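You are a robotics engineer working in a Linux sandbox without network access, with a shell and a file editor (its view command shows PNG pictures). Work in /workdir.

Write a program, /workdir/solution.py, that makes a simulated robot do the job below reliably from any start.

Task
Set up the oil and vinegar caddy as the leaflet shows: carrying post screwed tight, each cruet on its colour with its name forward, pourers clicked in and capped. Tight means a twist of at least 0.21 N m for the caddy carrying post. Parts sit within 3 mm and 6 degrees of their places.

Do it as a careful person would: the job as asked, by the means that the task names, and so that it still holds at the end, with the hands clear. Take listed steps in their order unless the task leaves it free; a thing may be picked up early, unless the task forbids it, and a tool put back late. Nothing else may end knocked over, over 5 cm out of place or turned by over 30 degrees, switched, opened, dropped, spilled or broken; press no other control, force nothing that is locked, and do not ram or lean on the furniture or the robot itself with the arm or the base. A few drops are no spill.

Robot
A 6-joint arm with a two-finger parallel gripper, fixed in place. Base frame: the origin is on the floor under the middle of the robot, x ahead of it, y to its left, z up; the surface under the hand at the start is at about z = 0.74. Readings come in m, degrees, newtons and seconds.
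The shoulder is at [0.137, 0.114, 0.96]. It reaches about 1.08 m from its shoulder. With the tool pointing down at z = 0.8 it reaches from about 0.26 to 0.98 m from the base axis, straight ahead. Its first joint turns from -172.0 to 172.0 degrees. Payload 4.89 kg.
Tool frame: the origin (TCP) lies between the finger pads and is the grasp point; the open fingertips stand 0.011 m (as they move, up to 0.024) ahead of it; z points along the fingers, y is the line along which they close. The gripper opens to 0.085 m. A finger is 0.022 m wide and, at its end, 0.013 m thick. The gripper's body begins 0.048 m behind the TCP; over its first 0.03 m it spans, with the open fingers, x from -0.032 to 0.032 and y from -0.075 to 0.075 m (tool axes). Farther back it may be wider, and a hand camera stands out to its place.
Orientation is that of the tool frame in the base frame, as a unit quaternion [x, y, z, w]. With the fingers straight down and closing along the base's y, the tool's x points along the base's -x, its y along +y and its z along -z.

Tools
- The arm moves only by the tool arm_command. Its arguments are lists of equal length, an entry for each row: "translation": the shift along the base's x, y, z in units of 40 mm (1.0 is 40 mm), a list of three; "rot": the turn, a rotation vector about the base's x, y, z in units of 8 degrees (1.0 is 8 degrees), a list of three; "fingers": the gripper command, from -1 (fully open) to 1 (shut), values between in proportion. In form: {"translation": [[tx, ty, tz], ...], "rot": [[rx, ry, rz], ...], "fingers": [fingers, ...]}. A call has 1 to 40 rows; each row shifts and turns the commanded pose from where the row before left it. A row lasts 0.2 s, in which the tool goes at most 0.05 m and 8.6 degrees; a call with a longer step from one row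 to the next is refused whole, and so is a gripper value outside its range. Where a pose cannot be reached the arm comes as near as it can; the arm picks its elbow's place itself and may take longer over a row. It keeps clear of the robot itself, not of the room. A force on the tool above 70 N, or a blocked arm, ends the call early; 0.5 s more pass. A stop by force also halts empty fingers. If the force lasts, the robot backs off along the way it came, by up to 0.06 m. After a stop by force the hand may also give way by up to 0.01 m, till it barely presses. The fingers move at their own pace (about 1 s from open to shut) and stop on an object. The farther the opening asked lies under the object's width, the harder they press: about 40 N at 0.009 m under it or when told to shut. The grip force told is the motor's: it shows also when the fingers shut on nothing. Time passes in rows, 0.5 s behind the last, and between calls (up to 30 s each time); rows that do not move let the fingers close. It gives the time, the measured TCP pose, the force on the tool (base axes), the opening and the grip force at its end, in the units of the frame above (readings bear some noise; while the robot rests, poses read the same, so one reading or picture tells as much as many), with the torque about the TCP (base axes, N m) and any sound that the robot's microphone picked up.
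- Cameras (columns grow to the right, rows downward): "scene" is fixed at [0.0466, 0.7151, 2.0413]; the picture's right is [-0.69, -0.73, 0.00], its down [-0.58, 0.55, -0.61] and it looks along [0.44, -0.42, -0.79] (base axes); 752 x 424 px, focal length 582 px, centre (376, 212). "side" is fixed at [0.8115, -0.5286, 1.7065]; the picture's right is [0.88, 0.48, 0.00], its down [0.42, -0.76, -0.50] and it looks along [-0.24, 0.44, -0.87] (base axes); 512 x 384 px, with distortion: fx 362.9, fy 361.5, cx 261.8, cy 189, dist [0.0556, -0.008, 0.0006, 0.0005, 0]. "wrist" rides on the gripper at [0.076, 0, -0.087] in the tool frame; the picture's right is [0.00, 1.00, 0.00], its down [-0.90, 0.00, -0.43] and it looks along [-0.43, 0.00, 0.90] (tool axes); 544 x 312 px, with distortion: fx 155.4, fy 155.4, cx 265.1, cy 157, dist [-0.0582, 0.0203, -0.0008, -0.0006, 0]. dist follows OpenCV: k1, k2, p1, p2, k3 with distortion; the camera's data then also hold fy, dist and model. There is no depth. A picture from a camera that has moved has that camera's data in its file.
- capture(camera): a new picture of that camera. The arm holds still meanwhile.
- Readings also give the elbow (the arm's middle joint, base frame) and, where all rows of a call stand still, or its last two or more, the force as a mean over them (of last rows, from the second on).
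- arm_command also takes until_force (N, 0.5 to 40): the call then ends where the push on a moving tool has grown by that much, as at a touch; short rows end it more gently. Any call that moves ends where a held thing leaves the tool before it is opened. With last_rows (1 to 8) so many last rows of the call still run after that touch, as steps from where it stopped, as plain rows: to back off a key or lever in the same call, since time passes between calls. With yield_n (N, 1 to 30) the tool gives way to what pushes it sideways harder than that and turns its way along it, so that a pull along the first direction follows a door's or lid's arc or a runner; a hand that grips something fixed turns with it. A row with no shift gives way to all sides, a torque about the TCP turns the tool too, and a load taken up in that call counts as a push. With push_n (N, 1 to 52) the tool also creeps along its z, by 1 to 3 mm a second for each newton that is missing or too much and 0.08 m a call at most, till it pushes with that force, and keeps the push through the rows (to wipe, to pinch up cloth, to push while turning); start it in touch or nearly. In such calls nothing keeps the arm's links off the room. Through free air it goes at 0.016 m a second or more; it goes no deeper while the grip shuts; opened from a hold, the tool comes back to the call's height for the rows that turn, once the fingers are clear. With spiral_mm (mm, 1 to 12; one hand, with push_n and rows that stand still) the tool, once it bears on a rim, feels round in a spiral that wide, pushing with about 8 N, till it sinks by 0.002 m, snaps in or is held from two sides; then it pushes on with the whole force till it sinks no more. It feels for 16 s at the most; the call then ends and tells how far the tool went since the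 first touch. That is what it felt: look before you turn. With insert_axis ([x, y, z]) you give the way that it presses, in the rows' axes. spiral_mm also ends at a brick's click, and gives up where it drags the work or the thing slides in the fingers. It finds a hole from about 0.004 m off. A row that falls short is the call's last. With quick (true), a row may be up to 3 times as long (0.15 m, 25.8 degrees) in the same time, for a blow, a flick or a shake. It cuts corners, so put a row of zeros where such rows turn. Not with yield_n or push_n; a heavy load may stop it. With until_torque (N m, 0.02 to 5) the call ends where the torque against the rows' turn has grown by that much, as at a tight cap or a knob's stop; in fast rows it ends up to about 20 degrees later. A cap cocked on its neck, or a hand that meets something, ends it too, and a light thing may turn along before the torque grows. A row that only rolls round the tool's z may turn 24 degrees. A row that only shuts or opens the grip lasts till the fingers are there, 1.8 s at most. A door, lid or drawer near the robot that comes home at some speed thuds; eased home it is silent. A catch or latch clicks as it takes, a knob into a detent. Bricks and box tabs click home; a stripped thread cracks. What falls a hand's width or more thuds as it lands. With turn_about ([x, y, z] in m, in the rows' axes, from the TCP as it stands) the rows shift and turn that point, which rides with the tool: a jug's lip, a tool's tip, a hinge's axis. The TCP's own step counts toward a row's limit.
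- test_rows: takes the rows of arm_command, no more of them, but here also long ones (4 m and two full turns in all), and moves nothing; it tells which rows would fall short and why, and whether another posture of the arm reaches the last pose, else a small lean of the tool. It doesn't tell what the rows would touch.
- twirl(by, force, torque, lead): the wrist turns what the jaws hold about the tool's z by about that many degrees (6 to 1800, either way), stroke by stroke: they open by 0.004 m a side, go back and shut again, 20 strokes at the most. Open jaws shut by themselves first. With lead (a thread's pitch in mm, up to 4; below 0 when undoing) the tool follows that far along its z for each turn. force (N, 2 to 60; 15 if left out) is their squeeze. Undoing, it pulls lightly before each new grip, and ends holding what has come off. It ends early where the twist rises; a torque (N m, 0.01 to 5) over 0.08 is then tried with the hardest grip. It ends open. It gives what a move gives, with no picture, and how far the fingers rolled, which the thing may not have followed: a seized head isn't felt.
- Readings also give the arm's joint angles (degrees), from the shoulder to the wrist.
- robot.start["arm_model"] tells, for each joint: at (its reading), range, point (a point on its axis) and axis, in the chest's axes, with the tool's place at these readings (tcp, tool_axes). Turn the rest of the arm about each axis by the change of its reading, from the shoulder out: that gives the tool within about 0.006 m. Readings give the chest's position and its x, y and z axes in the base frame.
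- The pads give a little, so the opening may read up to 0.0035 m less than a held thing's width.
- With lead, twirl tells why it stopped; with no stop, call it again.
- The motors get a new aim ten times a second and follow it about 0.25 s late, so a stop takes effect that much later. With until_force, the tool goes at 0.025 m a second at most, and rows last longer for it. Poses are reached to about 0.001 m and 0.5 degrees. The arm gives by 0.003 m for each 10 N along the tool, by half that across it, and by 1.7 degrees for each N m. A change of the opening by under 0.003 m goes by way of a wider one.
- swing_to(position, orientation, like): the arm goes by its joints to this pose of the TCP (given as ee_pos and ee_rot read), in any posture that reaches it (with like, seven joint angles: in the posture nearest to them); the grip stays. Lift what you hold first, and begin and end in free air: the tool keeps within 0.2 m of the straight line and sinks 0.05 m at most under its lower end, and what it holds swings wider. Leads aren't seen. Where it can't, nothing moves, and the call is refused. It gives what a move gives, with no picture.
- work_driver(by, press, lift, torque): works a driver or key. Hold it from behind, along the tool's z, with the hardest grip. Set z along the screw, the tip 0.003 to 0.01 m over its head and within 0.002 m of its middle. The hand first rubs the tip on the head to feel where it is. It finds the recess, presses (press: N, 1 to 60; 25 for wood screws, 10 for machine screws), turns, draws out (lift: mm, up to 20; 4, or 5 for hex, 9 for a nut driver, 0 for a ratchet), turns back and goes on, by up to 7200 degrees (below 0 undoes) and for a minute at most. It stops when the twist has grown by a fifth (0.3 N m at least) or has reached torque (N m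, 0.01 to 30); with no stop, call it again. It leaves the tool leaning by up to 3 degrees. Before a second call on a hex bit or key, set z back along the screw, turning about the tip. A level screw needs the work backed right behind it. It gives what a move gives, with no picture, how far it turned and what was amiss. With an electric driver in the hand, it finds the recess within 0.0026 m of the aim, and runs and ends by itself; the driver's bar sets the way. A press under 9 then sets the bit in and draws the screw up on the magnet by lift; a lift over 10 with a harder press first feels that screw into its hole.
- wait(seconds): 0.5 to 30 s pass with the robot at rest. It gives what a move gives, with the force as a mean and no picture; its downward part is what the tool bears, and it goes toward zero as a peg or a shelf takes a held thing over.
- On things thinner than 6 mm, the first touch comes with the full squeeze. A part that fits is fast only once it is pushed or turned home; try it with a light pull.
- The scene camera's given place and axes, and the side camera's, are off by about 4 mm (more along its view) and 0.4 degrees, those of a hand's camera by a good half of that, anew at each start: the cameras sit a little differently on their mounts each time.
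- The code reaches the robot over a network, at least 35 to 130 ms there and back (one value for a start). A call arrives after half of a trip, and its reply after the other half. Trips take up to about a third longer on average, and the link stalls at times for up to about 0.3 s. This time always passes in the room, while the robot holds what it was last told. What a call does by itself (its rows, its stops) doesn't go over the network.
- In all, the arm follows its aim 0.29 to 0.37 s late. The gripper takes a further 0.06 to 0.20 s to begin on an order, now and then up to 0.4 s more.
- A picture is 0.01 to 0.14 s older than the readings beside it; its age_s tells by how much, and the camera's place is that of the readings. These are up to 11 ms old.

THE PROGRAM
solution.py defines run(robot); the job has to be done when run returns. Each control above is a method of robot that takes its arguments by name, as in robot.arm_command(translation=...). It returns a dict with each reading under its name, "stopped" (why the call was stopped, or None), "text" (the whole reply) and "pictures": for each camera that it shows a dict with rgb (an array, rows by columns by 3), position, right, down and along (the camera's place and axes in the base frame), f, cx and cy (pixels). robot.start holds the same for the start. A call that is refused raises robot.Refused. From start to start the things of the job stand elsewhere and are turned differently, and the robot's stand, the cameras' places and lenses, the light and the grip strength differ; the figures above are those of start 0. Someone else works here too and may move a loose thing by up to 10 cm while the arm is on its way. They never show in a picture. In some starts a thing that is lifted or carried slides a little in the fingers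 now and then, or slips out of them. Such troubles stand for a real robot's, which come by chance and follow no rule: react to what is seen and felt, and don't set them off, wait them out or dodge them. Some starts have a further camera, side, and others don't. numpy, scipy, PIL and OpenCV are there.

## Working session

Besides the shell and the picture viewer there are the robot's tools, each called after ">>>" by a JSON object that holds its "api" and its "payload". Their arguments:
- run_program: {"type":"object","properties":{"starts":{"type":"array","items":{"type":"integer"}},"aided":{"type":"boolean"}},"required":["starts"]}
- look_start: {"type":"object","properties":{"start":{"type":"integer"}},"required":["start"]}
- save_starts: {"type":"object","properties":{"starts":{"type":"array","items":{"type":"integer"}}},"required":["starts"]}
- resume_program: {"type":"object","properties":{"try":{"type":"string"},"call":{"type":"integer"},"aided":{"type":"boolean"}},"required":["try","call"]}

Start 0 reads:
time: 0.0
ee_pos: [0.5953, -0.1995, 1.0958]
ee_rot: [0.0, 1.0, 0.0, 0.0]
force: [-0.1, -0.6, -0.3]
wrist_torque: [0.02, 0.04, -0.01]
gripper_width: 0.085
finger_force: 0.0
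joint angles: [-34.1, 8.9, 0.0, 87.3, 96.2, 90.0, -34.1]
elbow: [0.1178, -0.0327, 1.3791]
chest position: [-0.0001, -0.0, 0.9601]
chest axes: [[1.0, 0.0004, 0.0], [-0.0004, 1.0, 0.0], [0.0, 0.0, 1.0]]
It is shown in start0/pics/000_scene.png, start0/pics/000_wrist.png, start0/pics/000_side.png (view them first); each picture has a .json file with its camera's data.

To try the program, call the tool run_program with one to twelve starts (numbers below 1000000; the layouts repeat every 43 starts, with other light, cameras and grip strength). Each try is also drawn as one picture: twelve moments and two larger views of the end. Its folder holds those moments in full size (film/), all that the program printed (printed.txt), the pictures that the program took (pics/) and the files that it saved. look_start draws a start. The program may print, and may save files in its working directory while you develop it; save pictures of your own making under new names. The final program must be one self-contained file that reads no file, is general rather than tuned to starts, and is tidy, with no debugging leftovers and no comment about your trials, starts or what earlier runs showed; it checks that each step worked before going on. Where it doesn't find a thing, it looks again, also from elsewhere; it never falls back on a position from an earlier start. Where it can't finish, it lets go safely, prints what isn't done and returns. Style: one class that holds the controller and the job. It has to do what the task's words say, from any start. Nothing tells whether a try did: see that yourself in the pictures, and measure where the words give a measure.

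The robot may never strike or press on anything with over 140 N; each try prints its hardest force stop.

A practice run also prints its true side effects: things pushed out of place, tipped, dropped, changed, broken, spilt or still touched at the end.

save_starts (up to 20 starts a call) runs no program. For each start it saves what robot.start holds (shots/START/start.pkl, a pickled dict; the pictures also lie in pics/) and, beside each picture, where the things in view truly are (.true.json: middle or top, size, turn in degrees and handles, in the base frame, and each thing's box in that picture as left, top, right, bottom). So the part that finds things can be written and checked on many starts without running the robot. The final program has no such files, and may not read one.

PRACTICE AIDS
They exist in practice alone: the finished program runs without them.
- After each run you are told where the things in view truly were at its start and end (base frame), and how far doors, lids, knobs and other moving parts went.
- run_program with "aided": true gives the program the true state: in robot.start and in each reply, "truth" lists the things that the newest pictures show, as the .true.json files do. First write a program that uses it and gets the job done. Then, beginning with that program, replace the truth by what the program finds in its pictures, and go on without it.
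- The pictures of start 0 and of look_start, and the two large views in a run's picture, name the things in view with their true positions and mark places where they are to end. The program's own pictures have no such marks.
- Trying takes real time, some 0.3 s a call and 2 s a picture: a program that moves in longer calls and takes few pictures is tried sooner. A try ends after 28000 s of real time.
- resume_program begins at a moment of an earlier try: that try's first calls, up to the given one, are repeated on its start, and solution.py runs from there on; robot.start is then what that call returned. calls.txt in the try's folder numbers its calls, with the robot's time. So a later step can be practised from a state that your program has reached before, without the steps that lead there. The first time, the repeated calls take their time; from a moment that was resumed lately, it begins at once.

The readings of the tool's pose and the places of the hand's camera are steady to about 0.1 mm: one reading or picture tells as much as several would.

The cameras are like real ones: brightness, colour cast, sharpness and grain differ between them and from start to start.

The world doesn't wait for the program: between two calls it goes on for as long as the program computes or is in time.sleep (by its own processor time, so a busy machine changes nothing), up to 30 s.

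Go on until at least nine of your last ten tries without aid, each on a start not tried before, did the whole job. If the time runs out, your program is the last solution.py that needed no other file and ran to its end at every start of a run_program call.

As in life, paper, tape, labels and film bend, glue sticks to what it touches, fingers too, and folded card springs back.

```bash
cd /workdir; ls -laR . | head -50; cat start0/pics/*.json; nproc; free -g; python3 -V
```

```text
.:
total 16
drwxr-xr-x  4 agent agent 4096 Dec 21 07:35 .
drwxr-xr-x 22 root  root  4096 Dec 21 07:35 ..
drwxr-xr-x  2 agent agent 4096 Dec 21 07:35 pics
drwxr-xr-x  3 agent agent 4096 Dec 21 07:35 start0

./pics:
total 8
drwxr-xr-x 2 agent agent 4096 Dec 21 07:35 .
drwxr-xr-x 4 agent agent 4096 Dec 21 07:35 ..

./start0:
total 12
drwxr-xr-x 3 agent agent 4096 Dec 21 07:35 .
drwxr-xr-x 4 agent agent 4096 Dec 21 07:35 ..
drwxr-xr-x 2 agent agent 4096 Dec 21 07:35 pics

./start0/pics:
total 1076
drwxr-xr-x 2 agent agent   4096 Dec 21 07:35 .
drwxr-xr-x 3 agent agent   4096 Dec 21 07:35 ..
-rw-r--r-- 1 agent agent    199 Jan  1  1970 000_scene.json
-rw-r--r-- 1 agent agent 505663 Jan  1  1970 000_scene.png
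-rw-r--r-- 1 agent agent    275 Jan  1  1970 000_side.json
-rw-r--r-- 1 agent agent 323450 Jan  1  1970 000_side.png
-rw-r--r-- 1 agent agent    275 Jan  1  1970 000_wrist.json
-rw-r--r-- 1 agent agent 248007 Jan  1  1970 000_wrist.png
{"position": [0.0466, 0.7151, 2.0413], "right": [-0.6868, -0.7268, 0.0], "down": [-0.5772, 0.5454, -0.6077], "along": [0.4417, -0.4174, -0.7941], "f": 582.5, "cx": 376.0, "cy": 212.0, "age_s": 0.079}{"position": [0.8115, -0.5286, 1.7065], "right": [0.8758, 0.4827, 0.0], "down": [0.4185, -0.7594, -0.4981], "along": [-0.2404, 0.4362, -0.8671], "f": 362.9, "cx": 261.8, "cy": 189.0, "fy": 361.5, "dist": [0.0556, -0.008, 0.0006, 0.0005, 0], "model": "radial", "age_s": 0.059}{"position": [0.5187, -0.1996, 1.183], "right": [-0.0011, 1.0, 0.0009], "down": [0.9028, 0.0005, 0.4302], "along": [0.4302, 0.0013, -0.9028], "f": 155.4, "cx": 265.1, "cy": 157.0, "fy": 155.4, "dist": [-0.0582, 0.0203, -0.0008, -0.0006, 0], "model": "radial", "age_s": 0.034}2
               total        used        free      shared  buff/cache   available
Mem:               3           0           3           0           0           3
Swap:              0           0           0
Python 3.13.15
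```

View /workdir/start0/pics/000_scene.png

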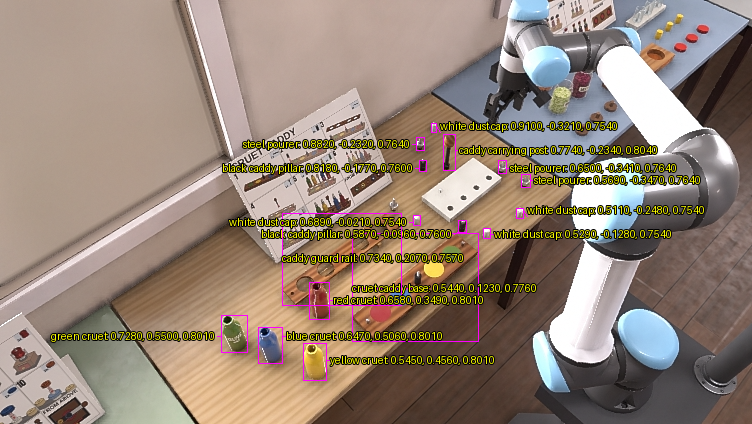

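View /workdir/start0/pics/000_wrist.png

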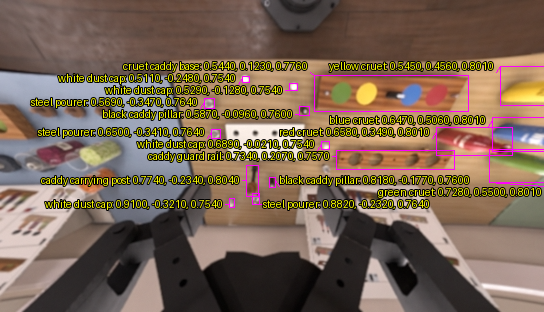

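View /workdir/start0/pics/000_side.png

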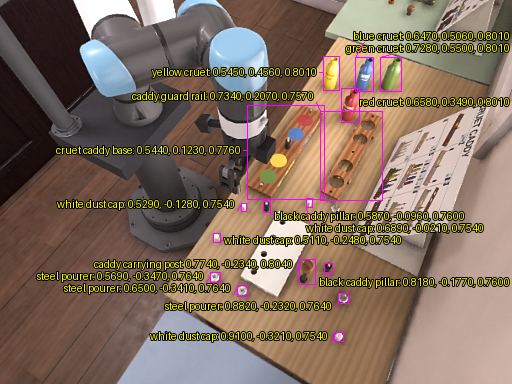

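>>> {"api": "save_starts", "payload": {"starts": [0,1,2,3,4,5,6,7,8,9,10,11,12,13,14,15,16,17,18,19]}}

```text
shots/0: start.pkl, pics/000_scene.true.json, pics/000_wrist.true.json, pics/000_side.true.json
shots/1: start.pkl, pics/000_scene.true.json, pics/000_wrist.true.json, pics/000_side.true.json
shots/2: start.pkl, pics/000_scene.true.json, pics/000_wrist.true.json, pics/000_side.true.json
shots/3: start.pkl, pics/000_scene.true.json, pics/000_wrist.true.json, pics/000_side.true.json
shots/4: start.pkl, pics/000_scene.true.json, pics/000_wrist.true.json, pics/000_side.true.json
shots/5: start.pkl, pics/000_scene.true.json, pics/000_wrist.true.json, pics/000_side.true.json
shots/6: start.pkl, pics/000_scene.true.json, pics/000_wrist.true.json, pics/000_side.true.json
shots/7: start.pkl, pics/000_scene.true.json, pics/000_wrist.true.json, pics/000_side.true.json
shots/8: start.pkl, pics/000_scene.true.json, pics/000_wrist.true.json, pics/000_side.true.json
shots/9: start.pkl, pics/000_scene.true.json, pics/000_wrist.true.json, pics/000_side.true.json
shots/10: start.pkl, pics/000_scene.true.json, pics/000_wrist.true.json, pics/000_side.true.json
shots/11: start.pkl, pics/000_scene.true.json, pics/000_wrist.true.json, pics/000_side.true.json
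shots/12: start.pkl, pics/000_scene.true.json, pics/000_wrist.true.json, pics/000_side.true.json
shots/13: start.pkl, pics/000_scene.true.json, pics/000_wrist.true.json, pics/000_side.true.json
shots/14: start.pkl, pics/000_scene.true.json, pics/000_wrist.true.json, pics/000_side.true.json
shots/15: start.pkl, pics/000_scene.true.json, pics/000_wrist.true.json, pics/000_side.true.json
shots/16: start.pkl, pics/000_scene.true.json, pics/000_wrist.true.json, pics/000_side.true.json
shots/17: start.pkl, pics/000_scene.true.json, pics/000_wrist.true.json, pics/000_side.true.json
shots/18: start.pkl, pics/000_scene.true.json, pics/000_wrist.true.json, pics/000_side.true.json
shots/19: start.pkl, pics/000_scene.true.json, pics/000_wrist.true.json, pics/000_side.true.json
```

```bash
cd /workdir; ls -R shots | head -40; ls pics | head; pip list 2>/dev/null
```

```text
shots:
0
1
10
11
12
13
14
15
16
17
18
19
2
3
4
5
6
7
8
9

shots/0:
pics
start.pkl

shots/0/pics:
000_scene.json
000_scene.png
000_scene.true.json
000_side.json
000_side.png
000_side.true.json
000_wrist.json
000_wrist.png
000_wrist.true.json

shots/1:
pics
start.pkl
```

```bash
cd /workdir; cat shots/0/pics/000_scene.true.json; echo; python3 -c "
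import pickle,pprint
d=pickle.load(open('shots/0/start.pkl','rb'))
for k,v in d.items():
    if k=='pictures':
        for c,p in v.items(): print(c,{a:(b if a!='rgb' else b.shape) for a,b in p.items()})
    else: print(k,':',v)
import cv2,numpy,scipy,PIL
print(cv2.__version__,numpy.__version__,scipy.__version__,PIL.__version__)
"; python3 -c "import torch" ; python3 -c "import sklearn"; python3 -c "import matplotlib"; which gcc g++ cc
```

```text
{"time_s": 0.0, "things": [{"name": "cruet caddy base", "centre": [0.544, 0.123, 0.776], "size": [0.37, 0.082, 0.072], "yaw": 89.0, "tilt": 0, "foot_top_z": [0.74, 0.812], "box": [352, 233, 478, 341]}, {"name": "black caddy pillar", "centre": [0.587, -0.096, 0.76], "size": [0.018, 0.018, 0.04], "yaw": -129.0, "tilt": 0, "foot_top_z": [0.74, 0.78], "box": [458, 220, 466, 232]}, {"name": "black caddy pillar", "centre": [0.818, -0.177, 0.76], "size": [0.018, 0.018, 0.04], "yaw": -151.0, "tilt": 0, "foot_top_z": [0.74, 0.78], "box": [419, 160, 426, 171]}, {"name": "caddy guard rail", "centre": [0.734, 0.207, 0.757], "size": [0.36, 0.058, 0.007], "yaw": -91.0, "tilt": 0, "foot_top_z": [0.754, 0.761], "box": [282, 213, 401, 305]}, {"name": "green cruet", "centre": [0.728, 0.55, 0.801], "size": [0.044, 0.044, 0.122], "yaw": -105.0, "tilt": 0, "foot_top_z": [0.74, 0.862], "box": [221, 315, 247, 352]}, {"name": "white dust cap", "centre": [0.529, -0.128, 0.754], "size": [0.016, 0.016, 0.029], "yaw": -2.0, "tilt": 0, "foot_top_z": [0.74, 0.769], "box": [483, 228, 490, 238]}, {"name": "yellow cruet", "centre": [0.545, 0.456, 0.801], "size": [0.044, 0.044, 0.122], "yaw": 4.0, "tilt": 0, "foot_top_z": [0.74, 0.862], "box": [303, 343, 326, 380]}, {"name": "white dust cap", "centre": [0.91, -0.321, 0.754], "size": [0.016, 0.016, 0.029], "yaw":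 -85.0, "tilt": 0, "foot_top_z": [0.74, 0.769], "box": [431, 123, 436, 132]}, {"name": "blue cruet", "centre": [0.647, 0.506, 0.801], "size": [0.044, 0.044, 0.122], "yaw": 22.0, "tilt": 0, "foot_top_z": [0.74, 0.862], "box": [258, 327, 282, 363]}, {"name": "white dust cap", "centre": [0.511, -0.248, 0.754], "size": [0.016, 0.016, 0.029], "yaw": -173.0, "tilt": 0, "foot_top_z": [0.74, 0.769], "box": [516, 208, 523, 218]}, {"name": "red cruet", "centre": [0.658, 0.349, 0.801], "size": [0.044, 0.044, 0.122], "yaw": -5.0, "tilt": 0, "foot_top_z": [0.74, 0.862], "box": [309, 282, 329, 319]}, {"name": "white dust cap", "centre": [0.689, -0.021, 0.754], "size": [0.016, 0.016, 0.029], "yaw": 61.0, "tilt": 0, "foot_top_z": [0.74, 0.769], "box": [413, 215, 420, 225]}, {"name": "caddy carrying post", "centre": [0.774, -0.234, 0.804], "size": [0.03, 0.03, 0.129], "yaw": 161.0, "tilt": 0, "foot_top_z": [0.74, 0.869], "box": [443, 134, 455, 170]}, {"name": "steel pourer", "centre": [0.569, -0.347, 0.764], "size": [0.024, 0.024, 0.048], "yaw": -150.0, "tilt": 0, "foot_top_z": [0.74, 0.788], "box": [521, 174, 530, 187]}, {"name": "steel pourer", "centre": [0.882, -0.232, 0.764], "size": [0.024, 0.024, 0.048], "yaw": 109.0, "tilt": 0, "foot_top_z": [0.74, 0.788], "box": [416, 137, 424, 150]}, {"name": "steel pourer", "centre": [0.65, -0.341, 0.764], "size": [0.024, 0.024, 0.048], "yaw": -171.0, "tilt": 0, "foot_top_z": [0.74, 0.788], "box": [498, 160, 506, 173]}]}
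stopped : None
text : time: 0.0
ee_pos: [0.5953, -0.1995, 1.0958]
ee_rot: [0.0, 1.0, 0.0, 0.0]
force: [-0.1, -0.6, -0.3]
wrist_torque: [0.02, 0.04, -0.01]
gripper_width: 0.085
finger_force: 0.0
joint angles: [-34.1, 8.9, 0.0, 87.3, 96.2, 90.0, -34.1]
elbow: [0.1178, -0.0327, 1.3791]
chest position: [-0.0001, -0.0, 0.9601]
chest axes: [[1.0, 0.0004, 0.0], [-0.0004, 1.0, 0.0], [0.0, 0.0, 1.0]]
time : 0.0
ee_pos : [0.5953, -0.1995, 1.0958]
ee_rot : [0.0, 1.0, 0.0, 0.0]
force : [-0.1, -0.6, -0.3]
wrist_torque : [0.02, 0.04, -0.01]
gripper_width : 0.085
finger_force : 0.0
joint angles : [-34.1, 8.9, 0.0, 87.3, 96.2, 90.0, -34.1]
elbow : [0.1178, -0.0327, 1.3791]
chest position : [-0.0001, -0.0, 0.9601]
chest axes : [[1.0, 0.0004, 0.0], [-0.0004, 1.0, 0.0], [0.0, 0.0, 1.0]]
scene {'position': array([0.0466, 0.7151, 2.0413]), 'right': array([-0.6868, -0.7268,  0.    ]), 'down': array([-0.5772,  0.5454, -0.6077]), 'along': array([ 0.4417, -0.4174, -0.7941]), 'f': 582.5, 'cx': 376.0, 'cy': 212.0, 'age_s': 0.079, 'rgb': (424, 752, 3)}
wrist {'position': array([ 0.5187, -0.1996,  1.183 ]), 'right': array([-1.1e-03,  1.0e+00,  9.0e-04]), 'down': array([9.028e-01, 5.000e-04, 4.302e-01]), 'along': array([ 0.4302,  0.0013, -0.9028]), 'f': 155.4, 'cx': 265.1, 'cy': 157.0, 'fy': 155.4, 'dist': array([-0.0582,  0.0203, -0.0008, -0.0006,  0.    ]), 'model': 'radial', 'age_s': 0.034, 'rgb': (312, 544, 3)}
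side {'position': array([ 0.8115, -0.5286,  1.7065]), 'right': array([0.8758, 0.4827, 0.    ]), 'down': array([ 0.4185, -0.7594, -0.4981]), 'along': array([-0.2404,  0.4362, -0.8671]), 'f': 362.9, 'cx': 261.8, 'cy': 189.0, 'fy': 361.5, 'dist': array([ 0.0556, -0.008 ,  0.0006,  0.0005,  0.    ]), 'model': 'radial', 'age_s': 0.059, 'rgb': (384, 512, 3)}
arm_model : {'at': [-34.05, 8.86, 0.0, 87.31, 96.17, 90.0, -34.08], 'range': [[-170.0, 170.0], [-95.0, 112.0], [0.0, 0.0], [2.0, 164.0], [-66.0, 273.0], [-170.0, 170.0], [-175.0, 175.0]], 'point': [[0.06, 0.0, 0.0], [0.1373, 0.1143, 0.0], [0.1373, 0.1143, 0.0], [0.1181, -0.0308, 0.4199], [0.441, -0.2491, 0.3778], [0.5121, -0.1439, 0.3778], [0.595, -0.1999, 0.2778]], 'axis': [[0.0, 0.0, 1.0], [0.56, 0.8285, 0.0], [0.0, 0.0, 0.0], [0.56, 0.8285, 0.0], [-0.56, -0.8285, 0.0], [-0.8285, 0.56, -0.0001], [0.0001, -0.0001, -1.0]], 'slides': [False, False, False, False, False, False, False], 'tcp': [0.595, -0.1999, 0.1358], 'tool_axes': [[-1.0, -0.0004, -0.0001], [-0.0004, 1.0, -0.0001], [0.0001, -0.0001, -1.0]]}
4.12.0 2.3.5 1.16.1 12.3.0Traceback (most recent call last):
  File "<string>", line 1, in <module>
    import torch
ModuleNotFoundError: No module named 'torch'
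Traceback (most recent call last):
  File "<string>", line 1, in <module>
    import sklearn
ModuleNotFoundError: No module named 'sklearn'
Traceback (most recent call last):
  File "<string>", line 1, in <module>
    import matplotlib
ModuleNotFoundError: No module named 'matplotlib'
which: no gcc in (/usr/local/sbin:/usr/local/bin:/usr/sbin:/usr/bin:/sbin:/bin)
which: no g++ in (/usr/local/sbin:/usr/local/bin:/usr/sbin:/usr/bin:/sbin:/bin)
which: no cc in (/usr/local/sbin:/usr/local/bin:/usr/sbin:/usr/bin:/sbin:/bin)
```

>>> {"api": "save_starts", "payload": {"starts": [20,21,22,23,24,25,26,27,28,29,30,31]}}

```text
shots/20: start.pkl, pics/000_scene.true.json, pics/000_wrist.true.json, pics/000_side.true.json
shots/21: start.pkl, pics/000_scene.true.json, pics/000_wrist.true.json, pics/000_side.true.json
shots/22: start.pkl, pics/000_scene.true.json, pics/000_wrist.true.json, pics/000_side.true.json
shots/23: start.pkl, pics/000_scene.true.json, pics/000_wrist.true.json, pics/000_side.true.json
shots/24: start.pkl, pics/000_scene.true.json, pics/000_wrist.true.json, pics/000_side.true.json
shots/25: start.pkl, pics/000_scene.true.json, pics/000_wrist.true.json, pics/000_side.true.json
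shots/26: start.pkl, pics/000_scene.true.json, pics/000_wrist.true.json, pics/000_side.true.json
shots/27: start.pkl, pics/000_scene.true.json, pics/000_wrist.true.json, pics/000_side.true.json
shots/28: start.pkl, pics/000_scene.true.json, pics/000_wrist.true.json, pics/000_side.true.json
shots/29: start.pkl, pics/000_scene.true.json, pics/000_wrist.true.json, pics/000_side.true.json
shots/30: start.pkl, pics/000_scene.true.json, pics/000_wrist.true.json, pics/000_side.true.json
shots/31: start.pkl, pics/000_scene.true.json, pics/000_wrist.true.json, pics/000_side.true.json
```

```bash
cd /workdir; mkdir -p v; cat > crop.py <<'E'
import sys,cv2
f=sys.argv[1]; x0,y0,x1,y1,s=map(int,sys.argv[2:7]); o=sys.argv[7] if len(sys.argv)>7 else 'v/c.png'
im=cv2.imread(f)[y0:y1,x0:x1]
cv2.imwrite(o,cv2.resize(im,None,fx=s,fy=s,interpolation=cv2.INTER_CUBIC))
E
python3 crop.py shots/0/pics/000_scene.png 200 70 560 400 4 v/a.png; python3 crop.py shots/0/pics/000_side.png 190 40 500 360 4 v/b.png
```

```text
(no output)
```

View /workdir/v/a.png

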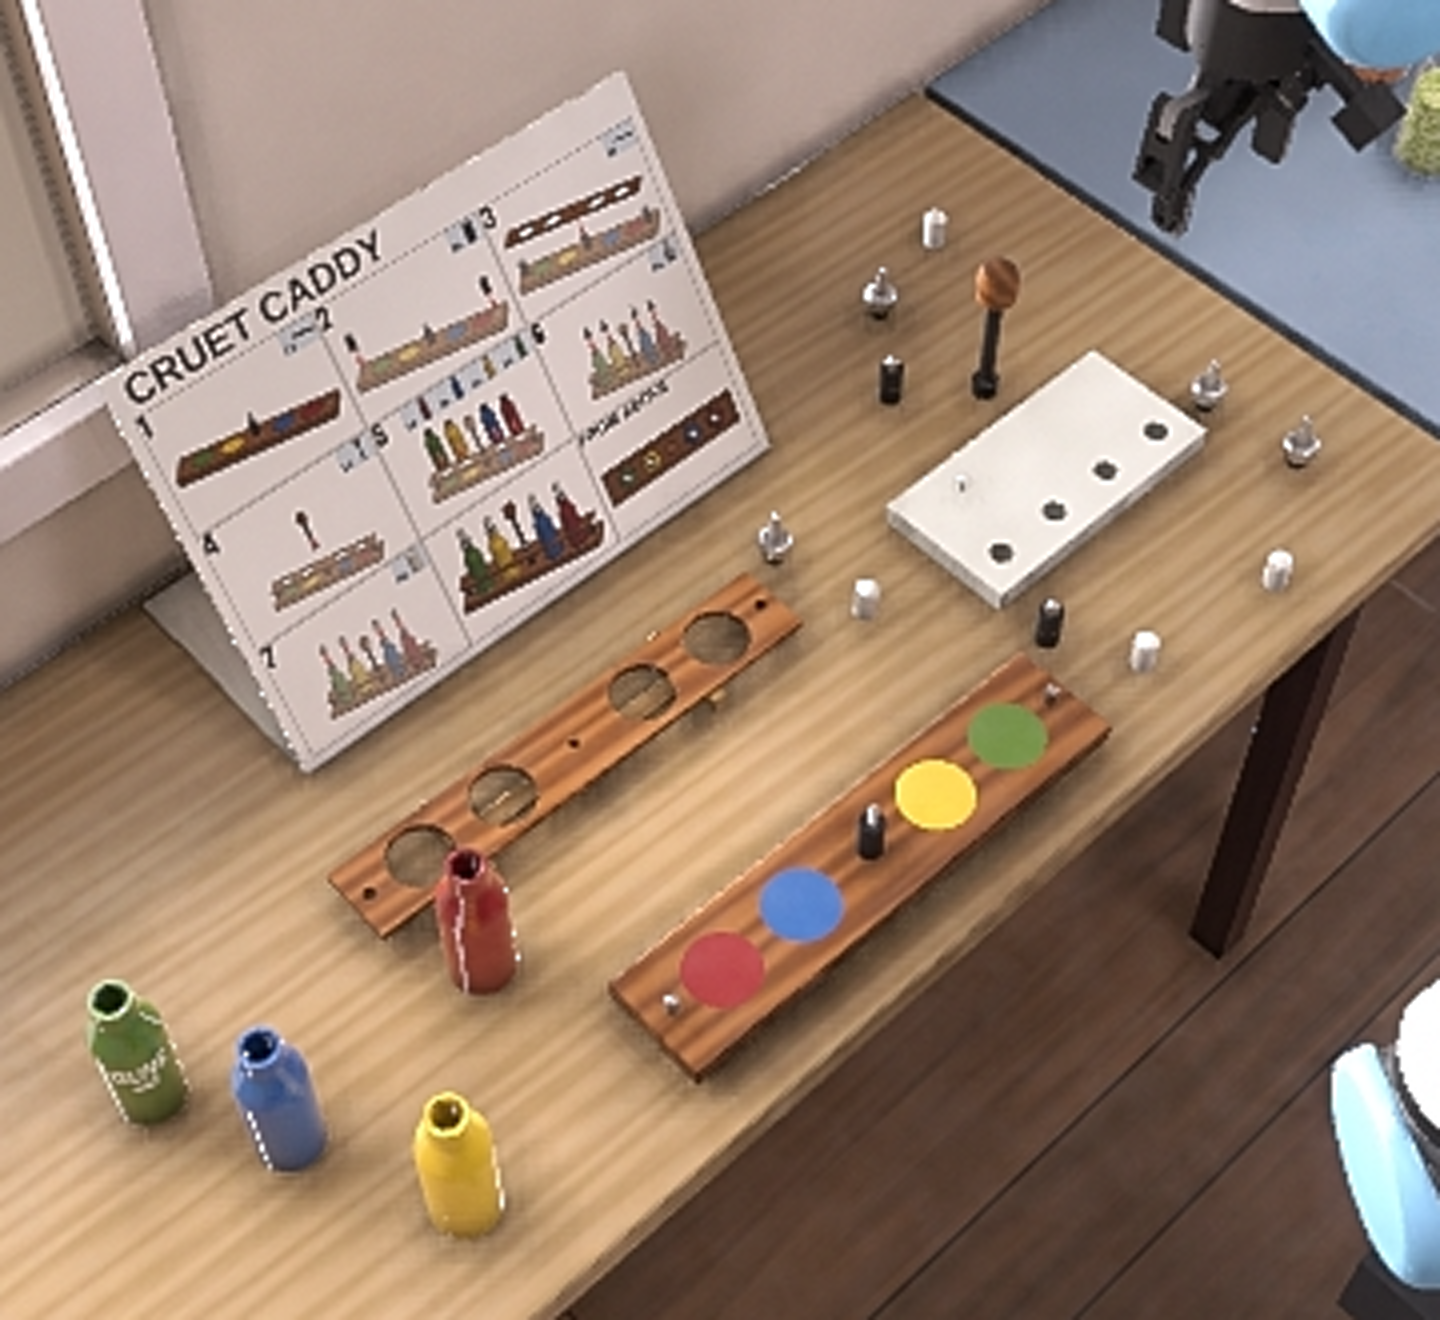

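View /workdir/v/b.png

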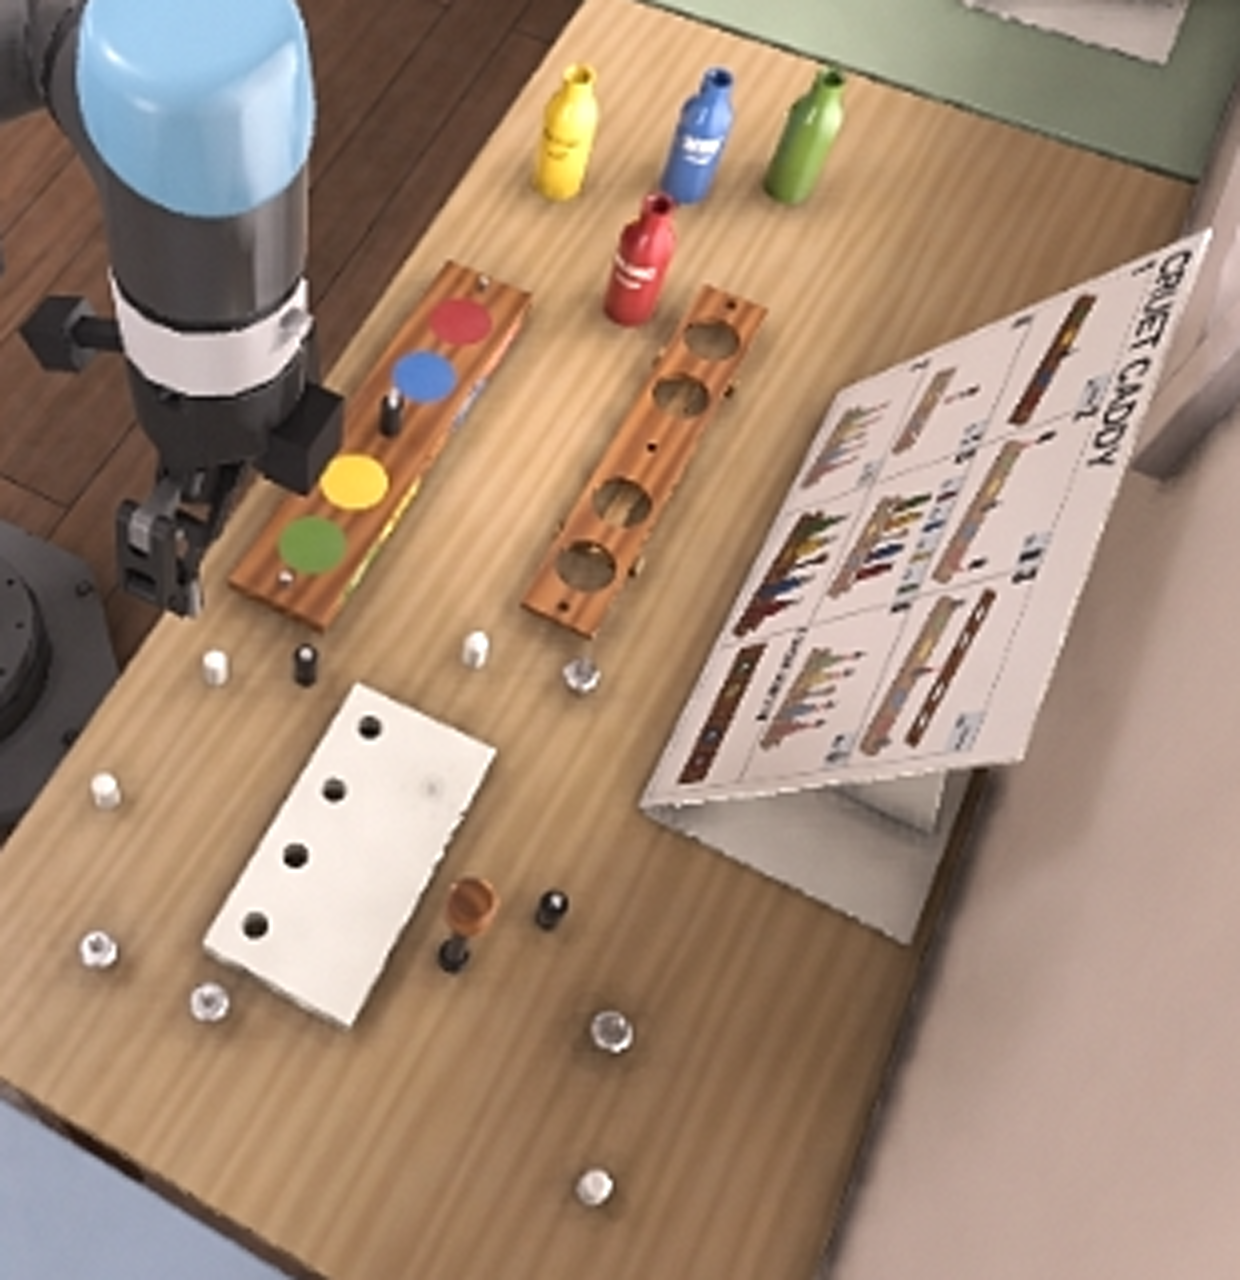

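```bash
cd /workdir; cat > tr.py <<'E'
import json,glob,pickle,numpy as np
def truth(s):
    out={}
    for f in glob.glob(f'shots/{s}/pics/*.true.json'):
        for t in json.load(open(f))['things']:
            out[(t['name'],tuple(t['centre']))]=t
    return sorted(out.values(),key=lambda t:t['name'])
if __name__=='__main__':
  for s in range(32):
    d=pickle.load(open(f'shots/{s}/start.pkl','rb'))
    T=truth(s)
    g=lambda n:[t for t in T if n in t['name']]
    b=g('base')[0]; r=g('rail')[0]
    print(s,len(T),d['ee_pos'],'base',b['centre'],b['yaw'],b['size'],'rail',r['centre'],r['yaw'],r['size'],'chest',d['chest position'][2], [ (c[0],p['rgb'].shape[:2],p['f']) for c,p in d['pictures'].items()])
  import collections
  S=collections.defaultdict(list)
  for s in range(32):
    for t in truth(s): S[(t['name'],tuple(t['size']),t['tilt'])].append(t['centre'])
  for k,v in S.items(): print(k,len(v),np.min(v,0),np.max(v,0))
E
python3 tr.py
```

```text
0 16 [0.5953, -0.1995, 1.0958] base [0.544, 0.123, 0.776] 89.0 [0.37, 0.082, 0.072] rail [0.734, 0.207, 0.757] -91.0 [0.36, 0.058, 0.007] chest 0.9601 [('s', (424, 752), 582.5), ('w', (312, 544), 155.4), ('s', (384, 512), 362.9)]
1 16 [0.4643, -0.2855, 1.0046] base [0.69, 0.105, 0.776] -91.0 [0.37, 0.082, 0.072] rail [0.836, 0.09, 0.757] -90.0 [0.36, 0.058, 0.007] chest 0.9599 [('s', (424, 752), 581.1), ('w', (312, 544), 155.4), ('s', (384, 512), 518.2)]
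2 16 [0.051, -0.5262, 1.0997] base [0.433, -0.337, 0.776] 46.0 [0.37, 0.082, 0.072] rail [0.556, -0.436, 0.757] -131.0 [0.36, 0.058, 0.007] chest 0.9601 [('s', (424, 752), 582.5), ('w', (312, 544), 155.4), ('s', (384, 512), 497.8)]
3 16 [0.5714, -0.0759, 1.0464] base [0.645, 0.022, 0.776] -87.0 [0.37, 0.082, 0.072] rail [0.757, 0.01, 0.757] -90.0 [0.36, 0.058, 0.007] chest 0.96 [('s', (424, 752), 582.5), ('w', (312, 544), 155.4), ('s', (384, 512), 429.4)]
4 16 [0.4666, -0.1377, 1.1088] base [0.513, 0.036, 0.776] 82.0 [0.37, 0.082, 0.072] rail [0.662, 0.07, 0.757] -86.0 [0.36, 0.058, 0.007] chest 0.96 [('s', (424, 752), 582.5), ('w', (312, 544), 155.4), ('s', (384, 512), 460.6)]
5 16 [0.4408, 0.4214, 1.0505] base [0.654, 0.224, 0.776] -98.0 [0.37, 0.082, 0.072] rail [0.803, 0.182, 0.757] -95.0 [0.36, 0.058, 0.007] chest 0.9599 [('s', (424, 752), 409.2), ('w', (312, 544), 155.4), ('s', (384, 512), 518.2)]
6 16 [0.5386, -0.0282, 1.0283] base [0.675, 0.048, 0.776] -92.0 [0.37, 0.082, 0.072] rail [0.794, 0.056, 0.757] -87.0 [0.36, 0.058, 0.007] chest 0.96 [('s', (424, 752), 512.1), ('w', (312, 544), 155.4), ('s', (384, 512), 489.6)]
7 16 [0.3825, 0.2842, 1.0589] base [0.539, 0.106, 0.776] -92.0 [0.37, 0.082, 0.072] rail [0.683, 0.09, 0.757] -91.0 [0.36, 0.058, 0.007] chest 0.9599 [('s', (424, 752), 430.5), ('w', (312, 544), 155.4), ('s', (384, 512), 518.2)]
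8 16 [0.3564, 0.3551, 1.0741] base [0.664, 0.064, 0.776] -89.0 [0.37, 0.082, 0.072] rail [0.868, 0.121, 0.757] -83.0 [0.36, 0.058, 0.007] chest 0.96 [('s', (424, 752), 582.5), ('w', (312, 544), 155.4), ('s', (384, 512), 427.0)]
9 16 [0.5904, 0.0865, 1.0565] base [0.77, 0.077, 0.776] -93.0 [0.37, 0.082, 0.072] rail [0.886, 0.09, 0.757] -90.0 [0.36, 0.058, 0.007] chest 0.9598 [('s', (424, 752), 435.0), ('w', (312, 544), 155.4), ('s', (384, 512), 518.2)]
10 16 [0.3384, 0.324, 1.029] base [0.605, 0.066, 0.776] -87.0 [0.37, 0.082, 0.072] rail [0.736, 0.09, 0.757] -90.0 [0.36, 0.058, 0.007] chest 0.9599 [('s', (424, 752), 505.1), ('w', (312, 544), 155.4), ('s', (384, 512), 415.8)]
11 16 [0.5285, 0.1863, 1.0843] base [0.564, 0.085, 0.776] -93.0 [0.37, 0.082, 0.072] rail [0.714, 0.116, 0.757] -93.0 [0.36, 0.058, 0.007] chest 0.9599 [('s', (424, 752), 553.4), ('w', (312, 544), 155.4), ('s', (384, 512), 477.1)]
12 16 [0.4072, -0.3561, 1.0301] base [0.568, 0.177, 0.776] -80.0 [0.37, 0.082, 0.072] rail [0.703, 0.15, 0.757] -86.0 [0.36, 0.058, 0.007] chest 0.96 [('s', (424, 752), 477.2), ('w', (312, 544), 155.4), ('s', (384, 512), 451.0)]
13 16 [0.4266, -0.1461, 1.0222] base [0.596, 0.14, 0.776] -90.0 [0.37, 0.082, 0.072] rail [0.733, 0.171, 0.757] -89.0 [0.36, 0.058, 0.007] chest 0.96 [('s', (424, 752), 502.4), ('w', (312, 544), 155.4), ('s', (384, 512), 518.2)]
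14 16 [0.4545, -0.3951, 1.0994] base [0.574, 0.06, 0.776] -95.0 [0.37, 0.082, 0.072] rail [0.741, 0.017, 0.757] -89.0 [0.36, 0.058, 0.007] chest 0.9599 [('s', (424, 752), 463.3), ('w', (312, 544), 155.4), ('s', (384, 512), 518.2)]
15 16 [0.5323, 0.063, 1.0472] base [0.667, 0.116, 0.776] -94.0 [0.37, 0.082, 0.072] rail [0.79, 0.14, 0.757] -88.0 [0.36, 0.058, 0.007] chest 0.96 [('s', (424, 752), 582.5), ('w', (312, 544), 155.4), ('s', (384, 512), 518.2)]
16 16 [0.5565, 0.0675, 1.0459] base [0.768, 0.14, 0.776] -95.0 [0.37, 0.082, 0.072] rail [0.886, 0.14, 0.757] -90.0 [0.36, 0.058, 0.007] chest 0.96 [('s', (424, 752), 414.5), ('w', (312, 544), 155.4), ('s', (384, 512), 518.2)]
17 16 [0.4286, 0.2822, 1.0656] base [0.532, 0.223, 0.776] -99.0 [0.37, 0.082, 0.072] rail [0.659, 0.226, 0.757] -87.0 [0.36, 0.058, 0.007] chest 0.96 [('s', (424, 752), 486.6), ('w', (312, 544), 155.4), ('s', (384, 512), 518.2)]
18 16 [0.4633, -0.4003, 1.0154] base [0.583, 0.109, 0.776] -91.0 [0.37, 0.082, 0.072] rail [0.704, 0.103, 0.757] -86.0 [0.36, 0.058, 0.007] chest 0.96 [('s', (424, 752), 528.4), ('w', (312, 544), 155.4), ('s', (384, 512), 397.3)]
19 16 [0.5003, 0.2917, 1.111] base [0.607, 0.054, 0.776] -86.0 [0.37, 0.082, 0.072] rail [0.725, 0.023, 0.757] -97.0 [0.36, 0.058, 0.007] chest 0.9601 [('s', (424, 752), 423.9), ('w', (312, 544), 155.4), ('s', (384, 512), 518.2)]
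20 16 [0.4257, -0.3599, 1.0141] base [0.54, 0.005, 0.776] -96.0 [0.37, 0.082, 0.072] rail [0.676, -0.022, 0.757] -90.0 [0.36, 0.058, 0.007] chest 0.9599 [('s', (424, 752), 560.5), ('w', (312, 544), 155.4), ('s', (384, 512), 352.4)]
21 16 [0.5928, -0.1369, 1.0891] base [0.593, 0.071, 0.776] -90.0 [0.37, 0.082, 0.072] rail [0.736, 0.079, 0.757] -90.0 [0.36, 0.058, 0.007] chest 0.9599 [('s', (424, 752), 476.4), ('w', (312, 544), 155.4), ('s', (384, 512), 518.2)]
22 16 [0.4031, 0.2711, 1.0133] base [0.714, 0.065, 0.776] -91.0 [0.37, 0.082, 0.072] rail [0.818, 0.029, 0.757] -93.0 [0.36, 0.058, 0.007] chest 0.9598 [('s', (424, 752), 445.0), ('w', (312, 544), 155.4), ('s', (384, 512), 401.8)]
23 16 [0.5764, -0.1676, 1.0494] base [0.622, 0.032, 0.776] -89.0 [0.37, 0.082, 0.072] rail [0.734, -0.002, 0.757] -87.0 [0.36, 0.058, 0.007] chest 0.9599 [('s', (424, 752), 582.5), ('w', (312, 544), 155.4), ('s', (384, 512), 518.2)]
24 16 [0.488, -0.2001, 1.112] base [0.548, 0.113, 0.776] -88.0 [0.37, 0.082, 0.072] rail [0.699, 0.243, 0.757] -78.0 [0.36, 0.058, 0.007] chest 0.9599 [('s', (424, 752), 517.7), ('w', (312, 544), 155.4), ('s', (384, 512), 518.2)]
25 16 [0.5645, -0.0921, 1.0361] base [0.629, 0.138, 0.776] 85.0 [0.37, 0.082, 0.072] rail [0.751, 0.156, 0.757] -86.0 [0.36, 0.058, 0.007] chest 0.9598 [('s', (424, 752), 542.9), ('w', (312, 544), 155.4), ('s', (384, 512), 400.0)]
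26 16 [0.5951, 0.0365, 1.0085] base [0.546, 0.14, 0.776] -90.0 [0.37, 0.082, 0.072] rail [0.686, 0.14, 0.757] -90.0 [0.36, 0.058, 0.007] chest 0.96 [('s', (424, 752), 582.5), ('w', (312, 544), 155.4), ('s', (384, 512), 427.4)]
27 16 [0.6052, 0.0471, 1.0242] base [0.558, 0.2, 0.776] 95.0 [0.37, 0.082, 0.072] rail [0.71, 0.111, 0.757] -92.0 [0.36, 0.058, 0.007] chest 0.9601 [('s', (424, 752), 582.5), ('w', (312, 544), 155.4), ('s', (384, 512), 518.2)]
28 16 [0.517, 0.3553, 1.1126] base [0.569, 0.09, 0.776] 90.0 [0.37, 0.082, 0.072] rail [0.689, 0.086, 0.757] -89.0 [0.36, 0.058, 0.007] chest 0.96 [('s', (424, 752), 582.5), ('w', (312, 544), 155.4), ('s', (384, 512), 395.9)]
29 16 [0.4411, -0.452, 1.1065] base [0.604, 0.034, 0.776] -83.0 [0.37, 0.082, 0.072] rail [0.747, -0.008, 0.757] -93.0 [0.36, 0.058, 0.007] chest 0.96 [('s', (424, 752), 582.5), ('w', (312, 544), 155.4), ('s', (384, 512), 485.8)]
30 16 [0.5563, 0.1127, 1.0767] base [0.724, 0.17, 0.776] -92.0 [0.37, 0.082, 0.072] rail [0.833, 0.173, 0.757] -88.0 [0.36, 0.058, 0.007] chest 0.9599 [('s', (424, 752), 530.3), ('w', (312, 544), 155.4), ('s', (384, 512), 518.2)]
31 16 [0.4964, -0.3003, 1.0908] base [0.707, 0.181, 0.776] 87.0 [0.37, 0.082, 0.072] rail [0.836, 0.09, 0.757] -90.0 [0.36, 0.058, 0.007] chest 0.9599 [('s', (424, 752), 582.5), ('w', (312, 544), 155.4), ('s', (384, 512), 383.7)]
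('black caddy pillar', (0.018, 0.018, 0.04), 0) 64 [ 0.173 -0.794  0.76 ] [0.96  0.126 0.76 ]
('blue cruet', (0.044, 0.044, 0.122), 0) 32 [ 0.475 -0.176  0.801] [0.84  0.628 0.801]
('caddy carrying post', (0.03, 0.03, 0.129), 0) 22 [ 0.46  -0.459  0.804] [0.923 0.027 0.804]
('caddy guard rail', (0.36, 0.058, 0.007), 0) 32 [ 0.556 -0.436  0.757] [0.886 0.243 0.757]
('cruet caddy base', (0.37, 0.082, 0.072), 0) 32 [ 0.433 -0.337  0.776] [0.77  0.224 0.776]
('green cruet', (0.044, 0.044, 0.122), 0) 32 [ 0.45  -0.115  0.801] [0.986 0.566 0.801]
('red cruet', (0.044, 0.044, 0.122), 0) 32 [ 0.482 -0.241  0.801] [0.886 0.524 0.801]
('steel pourer', (0.024, 0.024, 0.048), 0) 92 [ 0.394 -0.756  0.764] [0.975 0.125 0.768]
('white dust cap', (0.016, 0.016, 0.029), 0) 128 [ 0.231 -0.764  0.754] [1.051 0.109 0.754]
('yellow cruet', (0.044, 0.044, 0.122), 0) 32 [ 0.471 -0.2    0.801] [0.906 0.66  0.801]
('caddy carrying post', (0.03, 0.03, 0.129), 90) 2 [ 0.556 -0.433  0.767] [0.734 0.011 0.767]
('caddy carrying post', (0.03, 0.03, 0.129), 87) 3 [ 0.622 -0.438  0.753] [0.749 0.091 0.753]
('caddy carrying post', (0.03, 0.03, 0.129), 98) 1 [0.746 0.144 0.763] [0.746 0.144 0.763]
('caddy carrying post', (0.03, 0.03, 0.129), 95) 1 [ 0.66  -0.076  0.768] [ 0.66  -0.076  0.768]
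('caddy carrying post', (0.03, 0.03, 0.129), 83) 2 [0.619 0.087 0.772] [0.82  0.14  0.772]
('steel pourer', (0.024, 0.024, 0.048), 90) 3 [ 0.613 -0.281  0.752] [ 0.895 -0.166  0.752]
('caddy carrying post', (0.03, 0.03, 0.129), 102) 1 [ 0.75  -0.069  0.765] [ 0.75  -0.069  0.765]
('steel pourer', (0.024, 0.024, 0.048), 69) 1 [ 0.605 -0.278  0.755] [ 0.605 -0.278  0.755]
```

```bash
cd /workdir; python3 -c "
import cv2,numpy as np
ims=[cv2.resize(cv2.imread(f'shots/{s}/pics/000_scene.png'),(752,424)) for s in range(1,9)]
cv2.imwrite('v/a.png',np.vstack([np.hstack(ims[i:i+2]) for i in range(0,8,2)]))"
```

```text
(no output)
```

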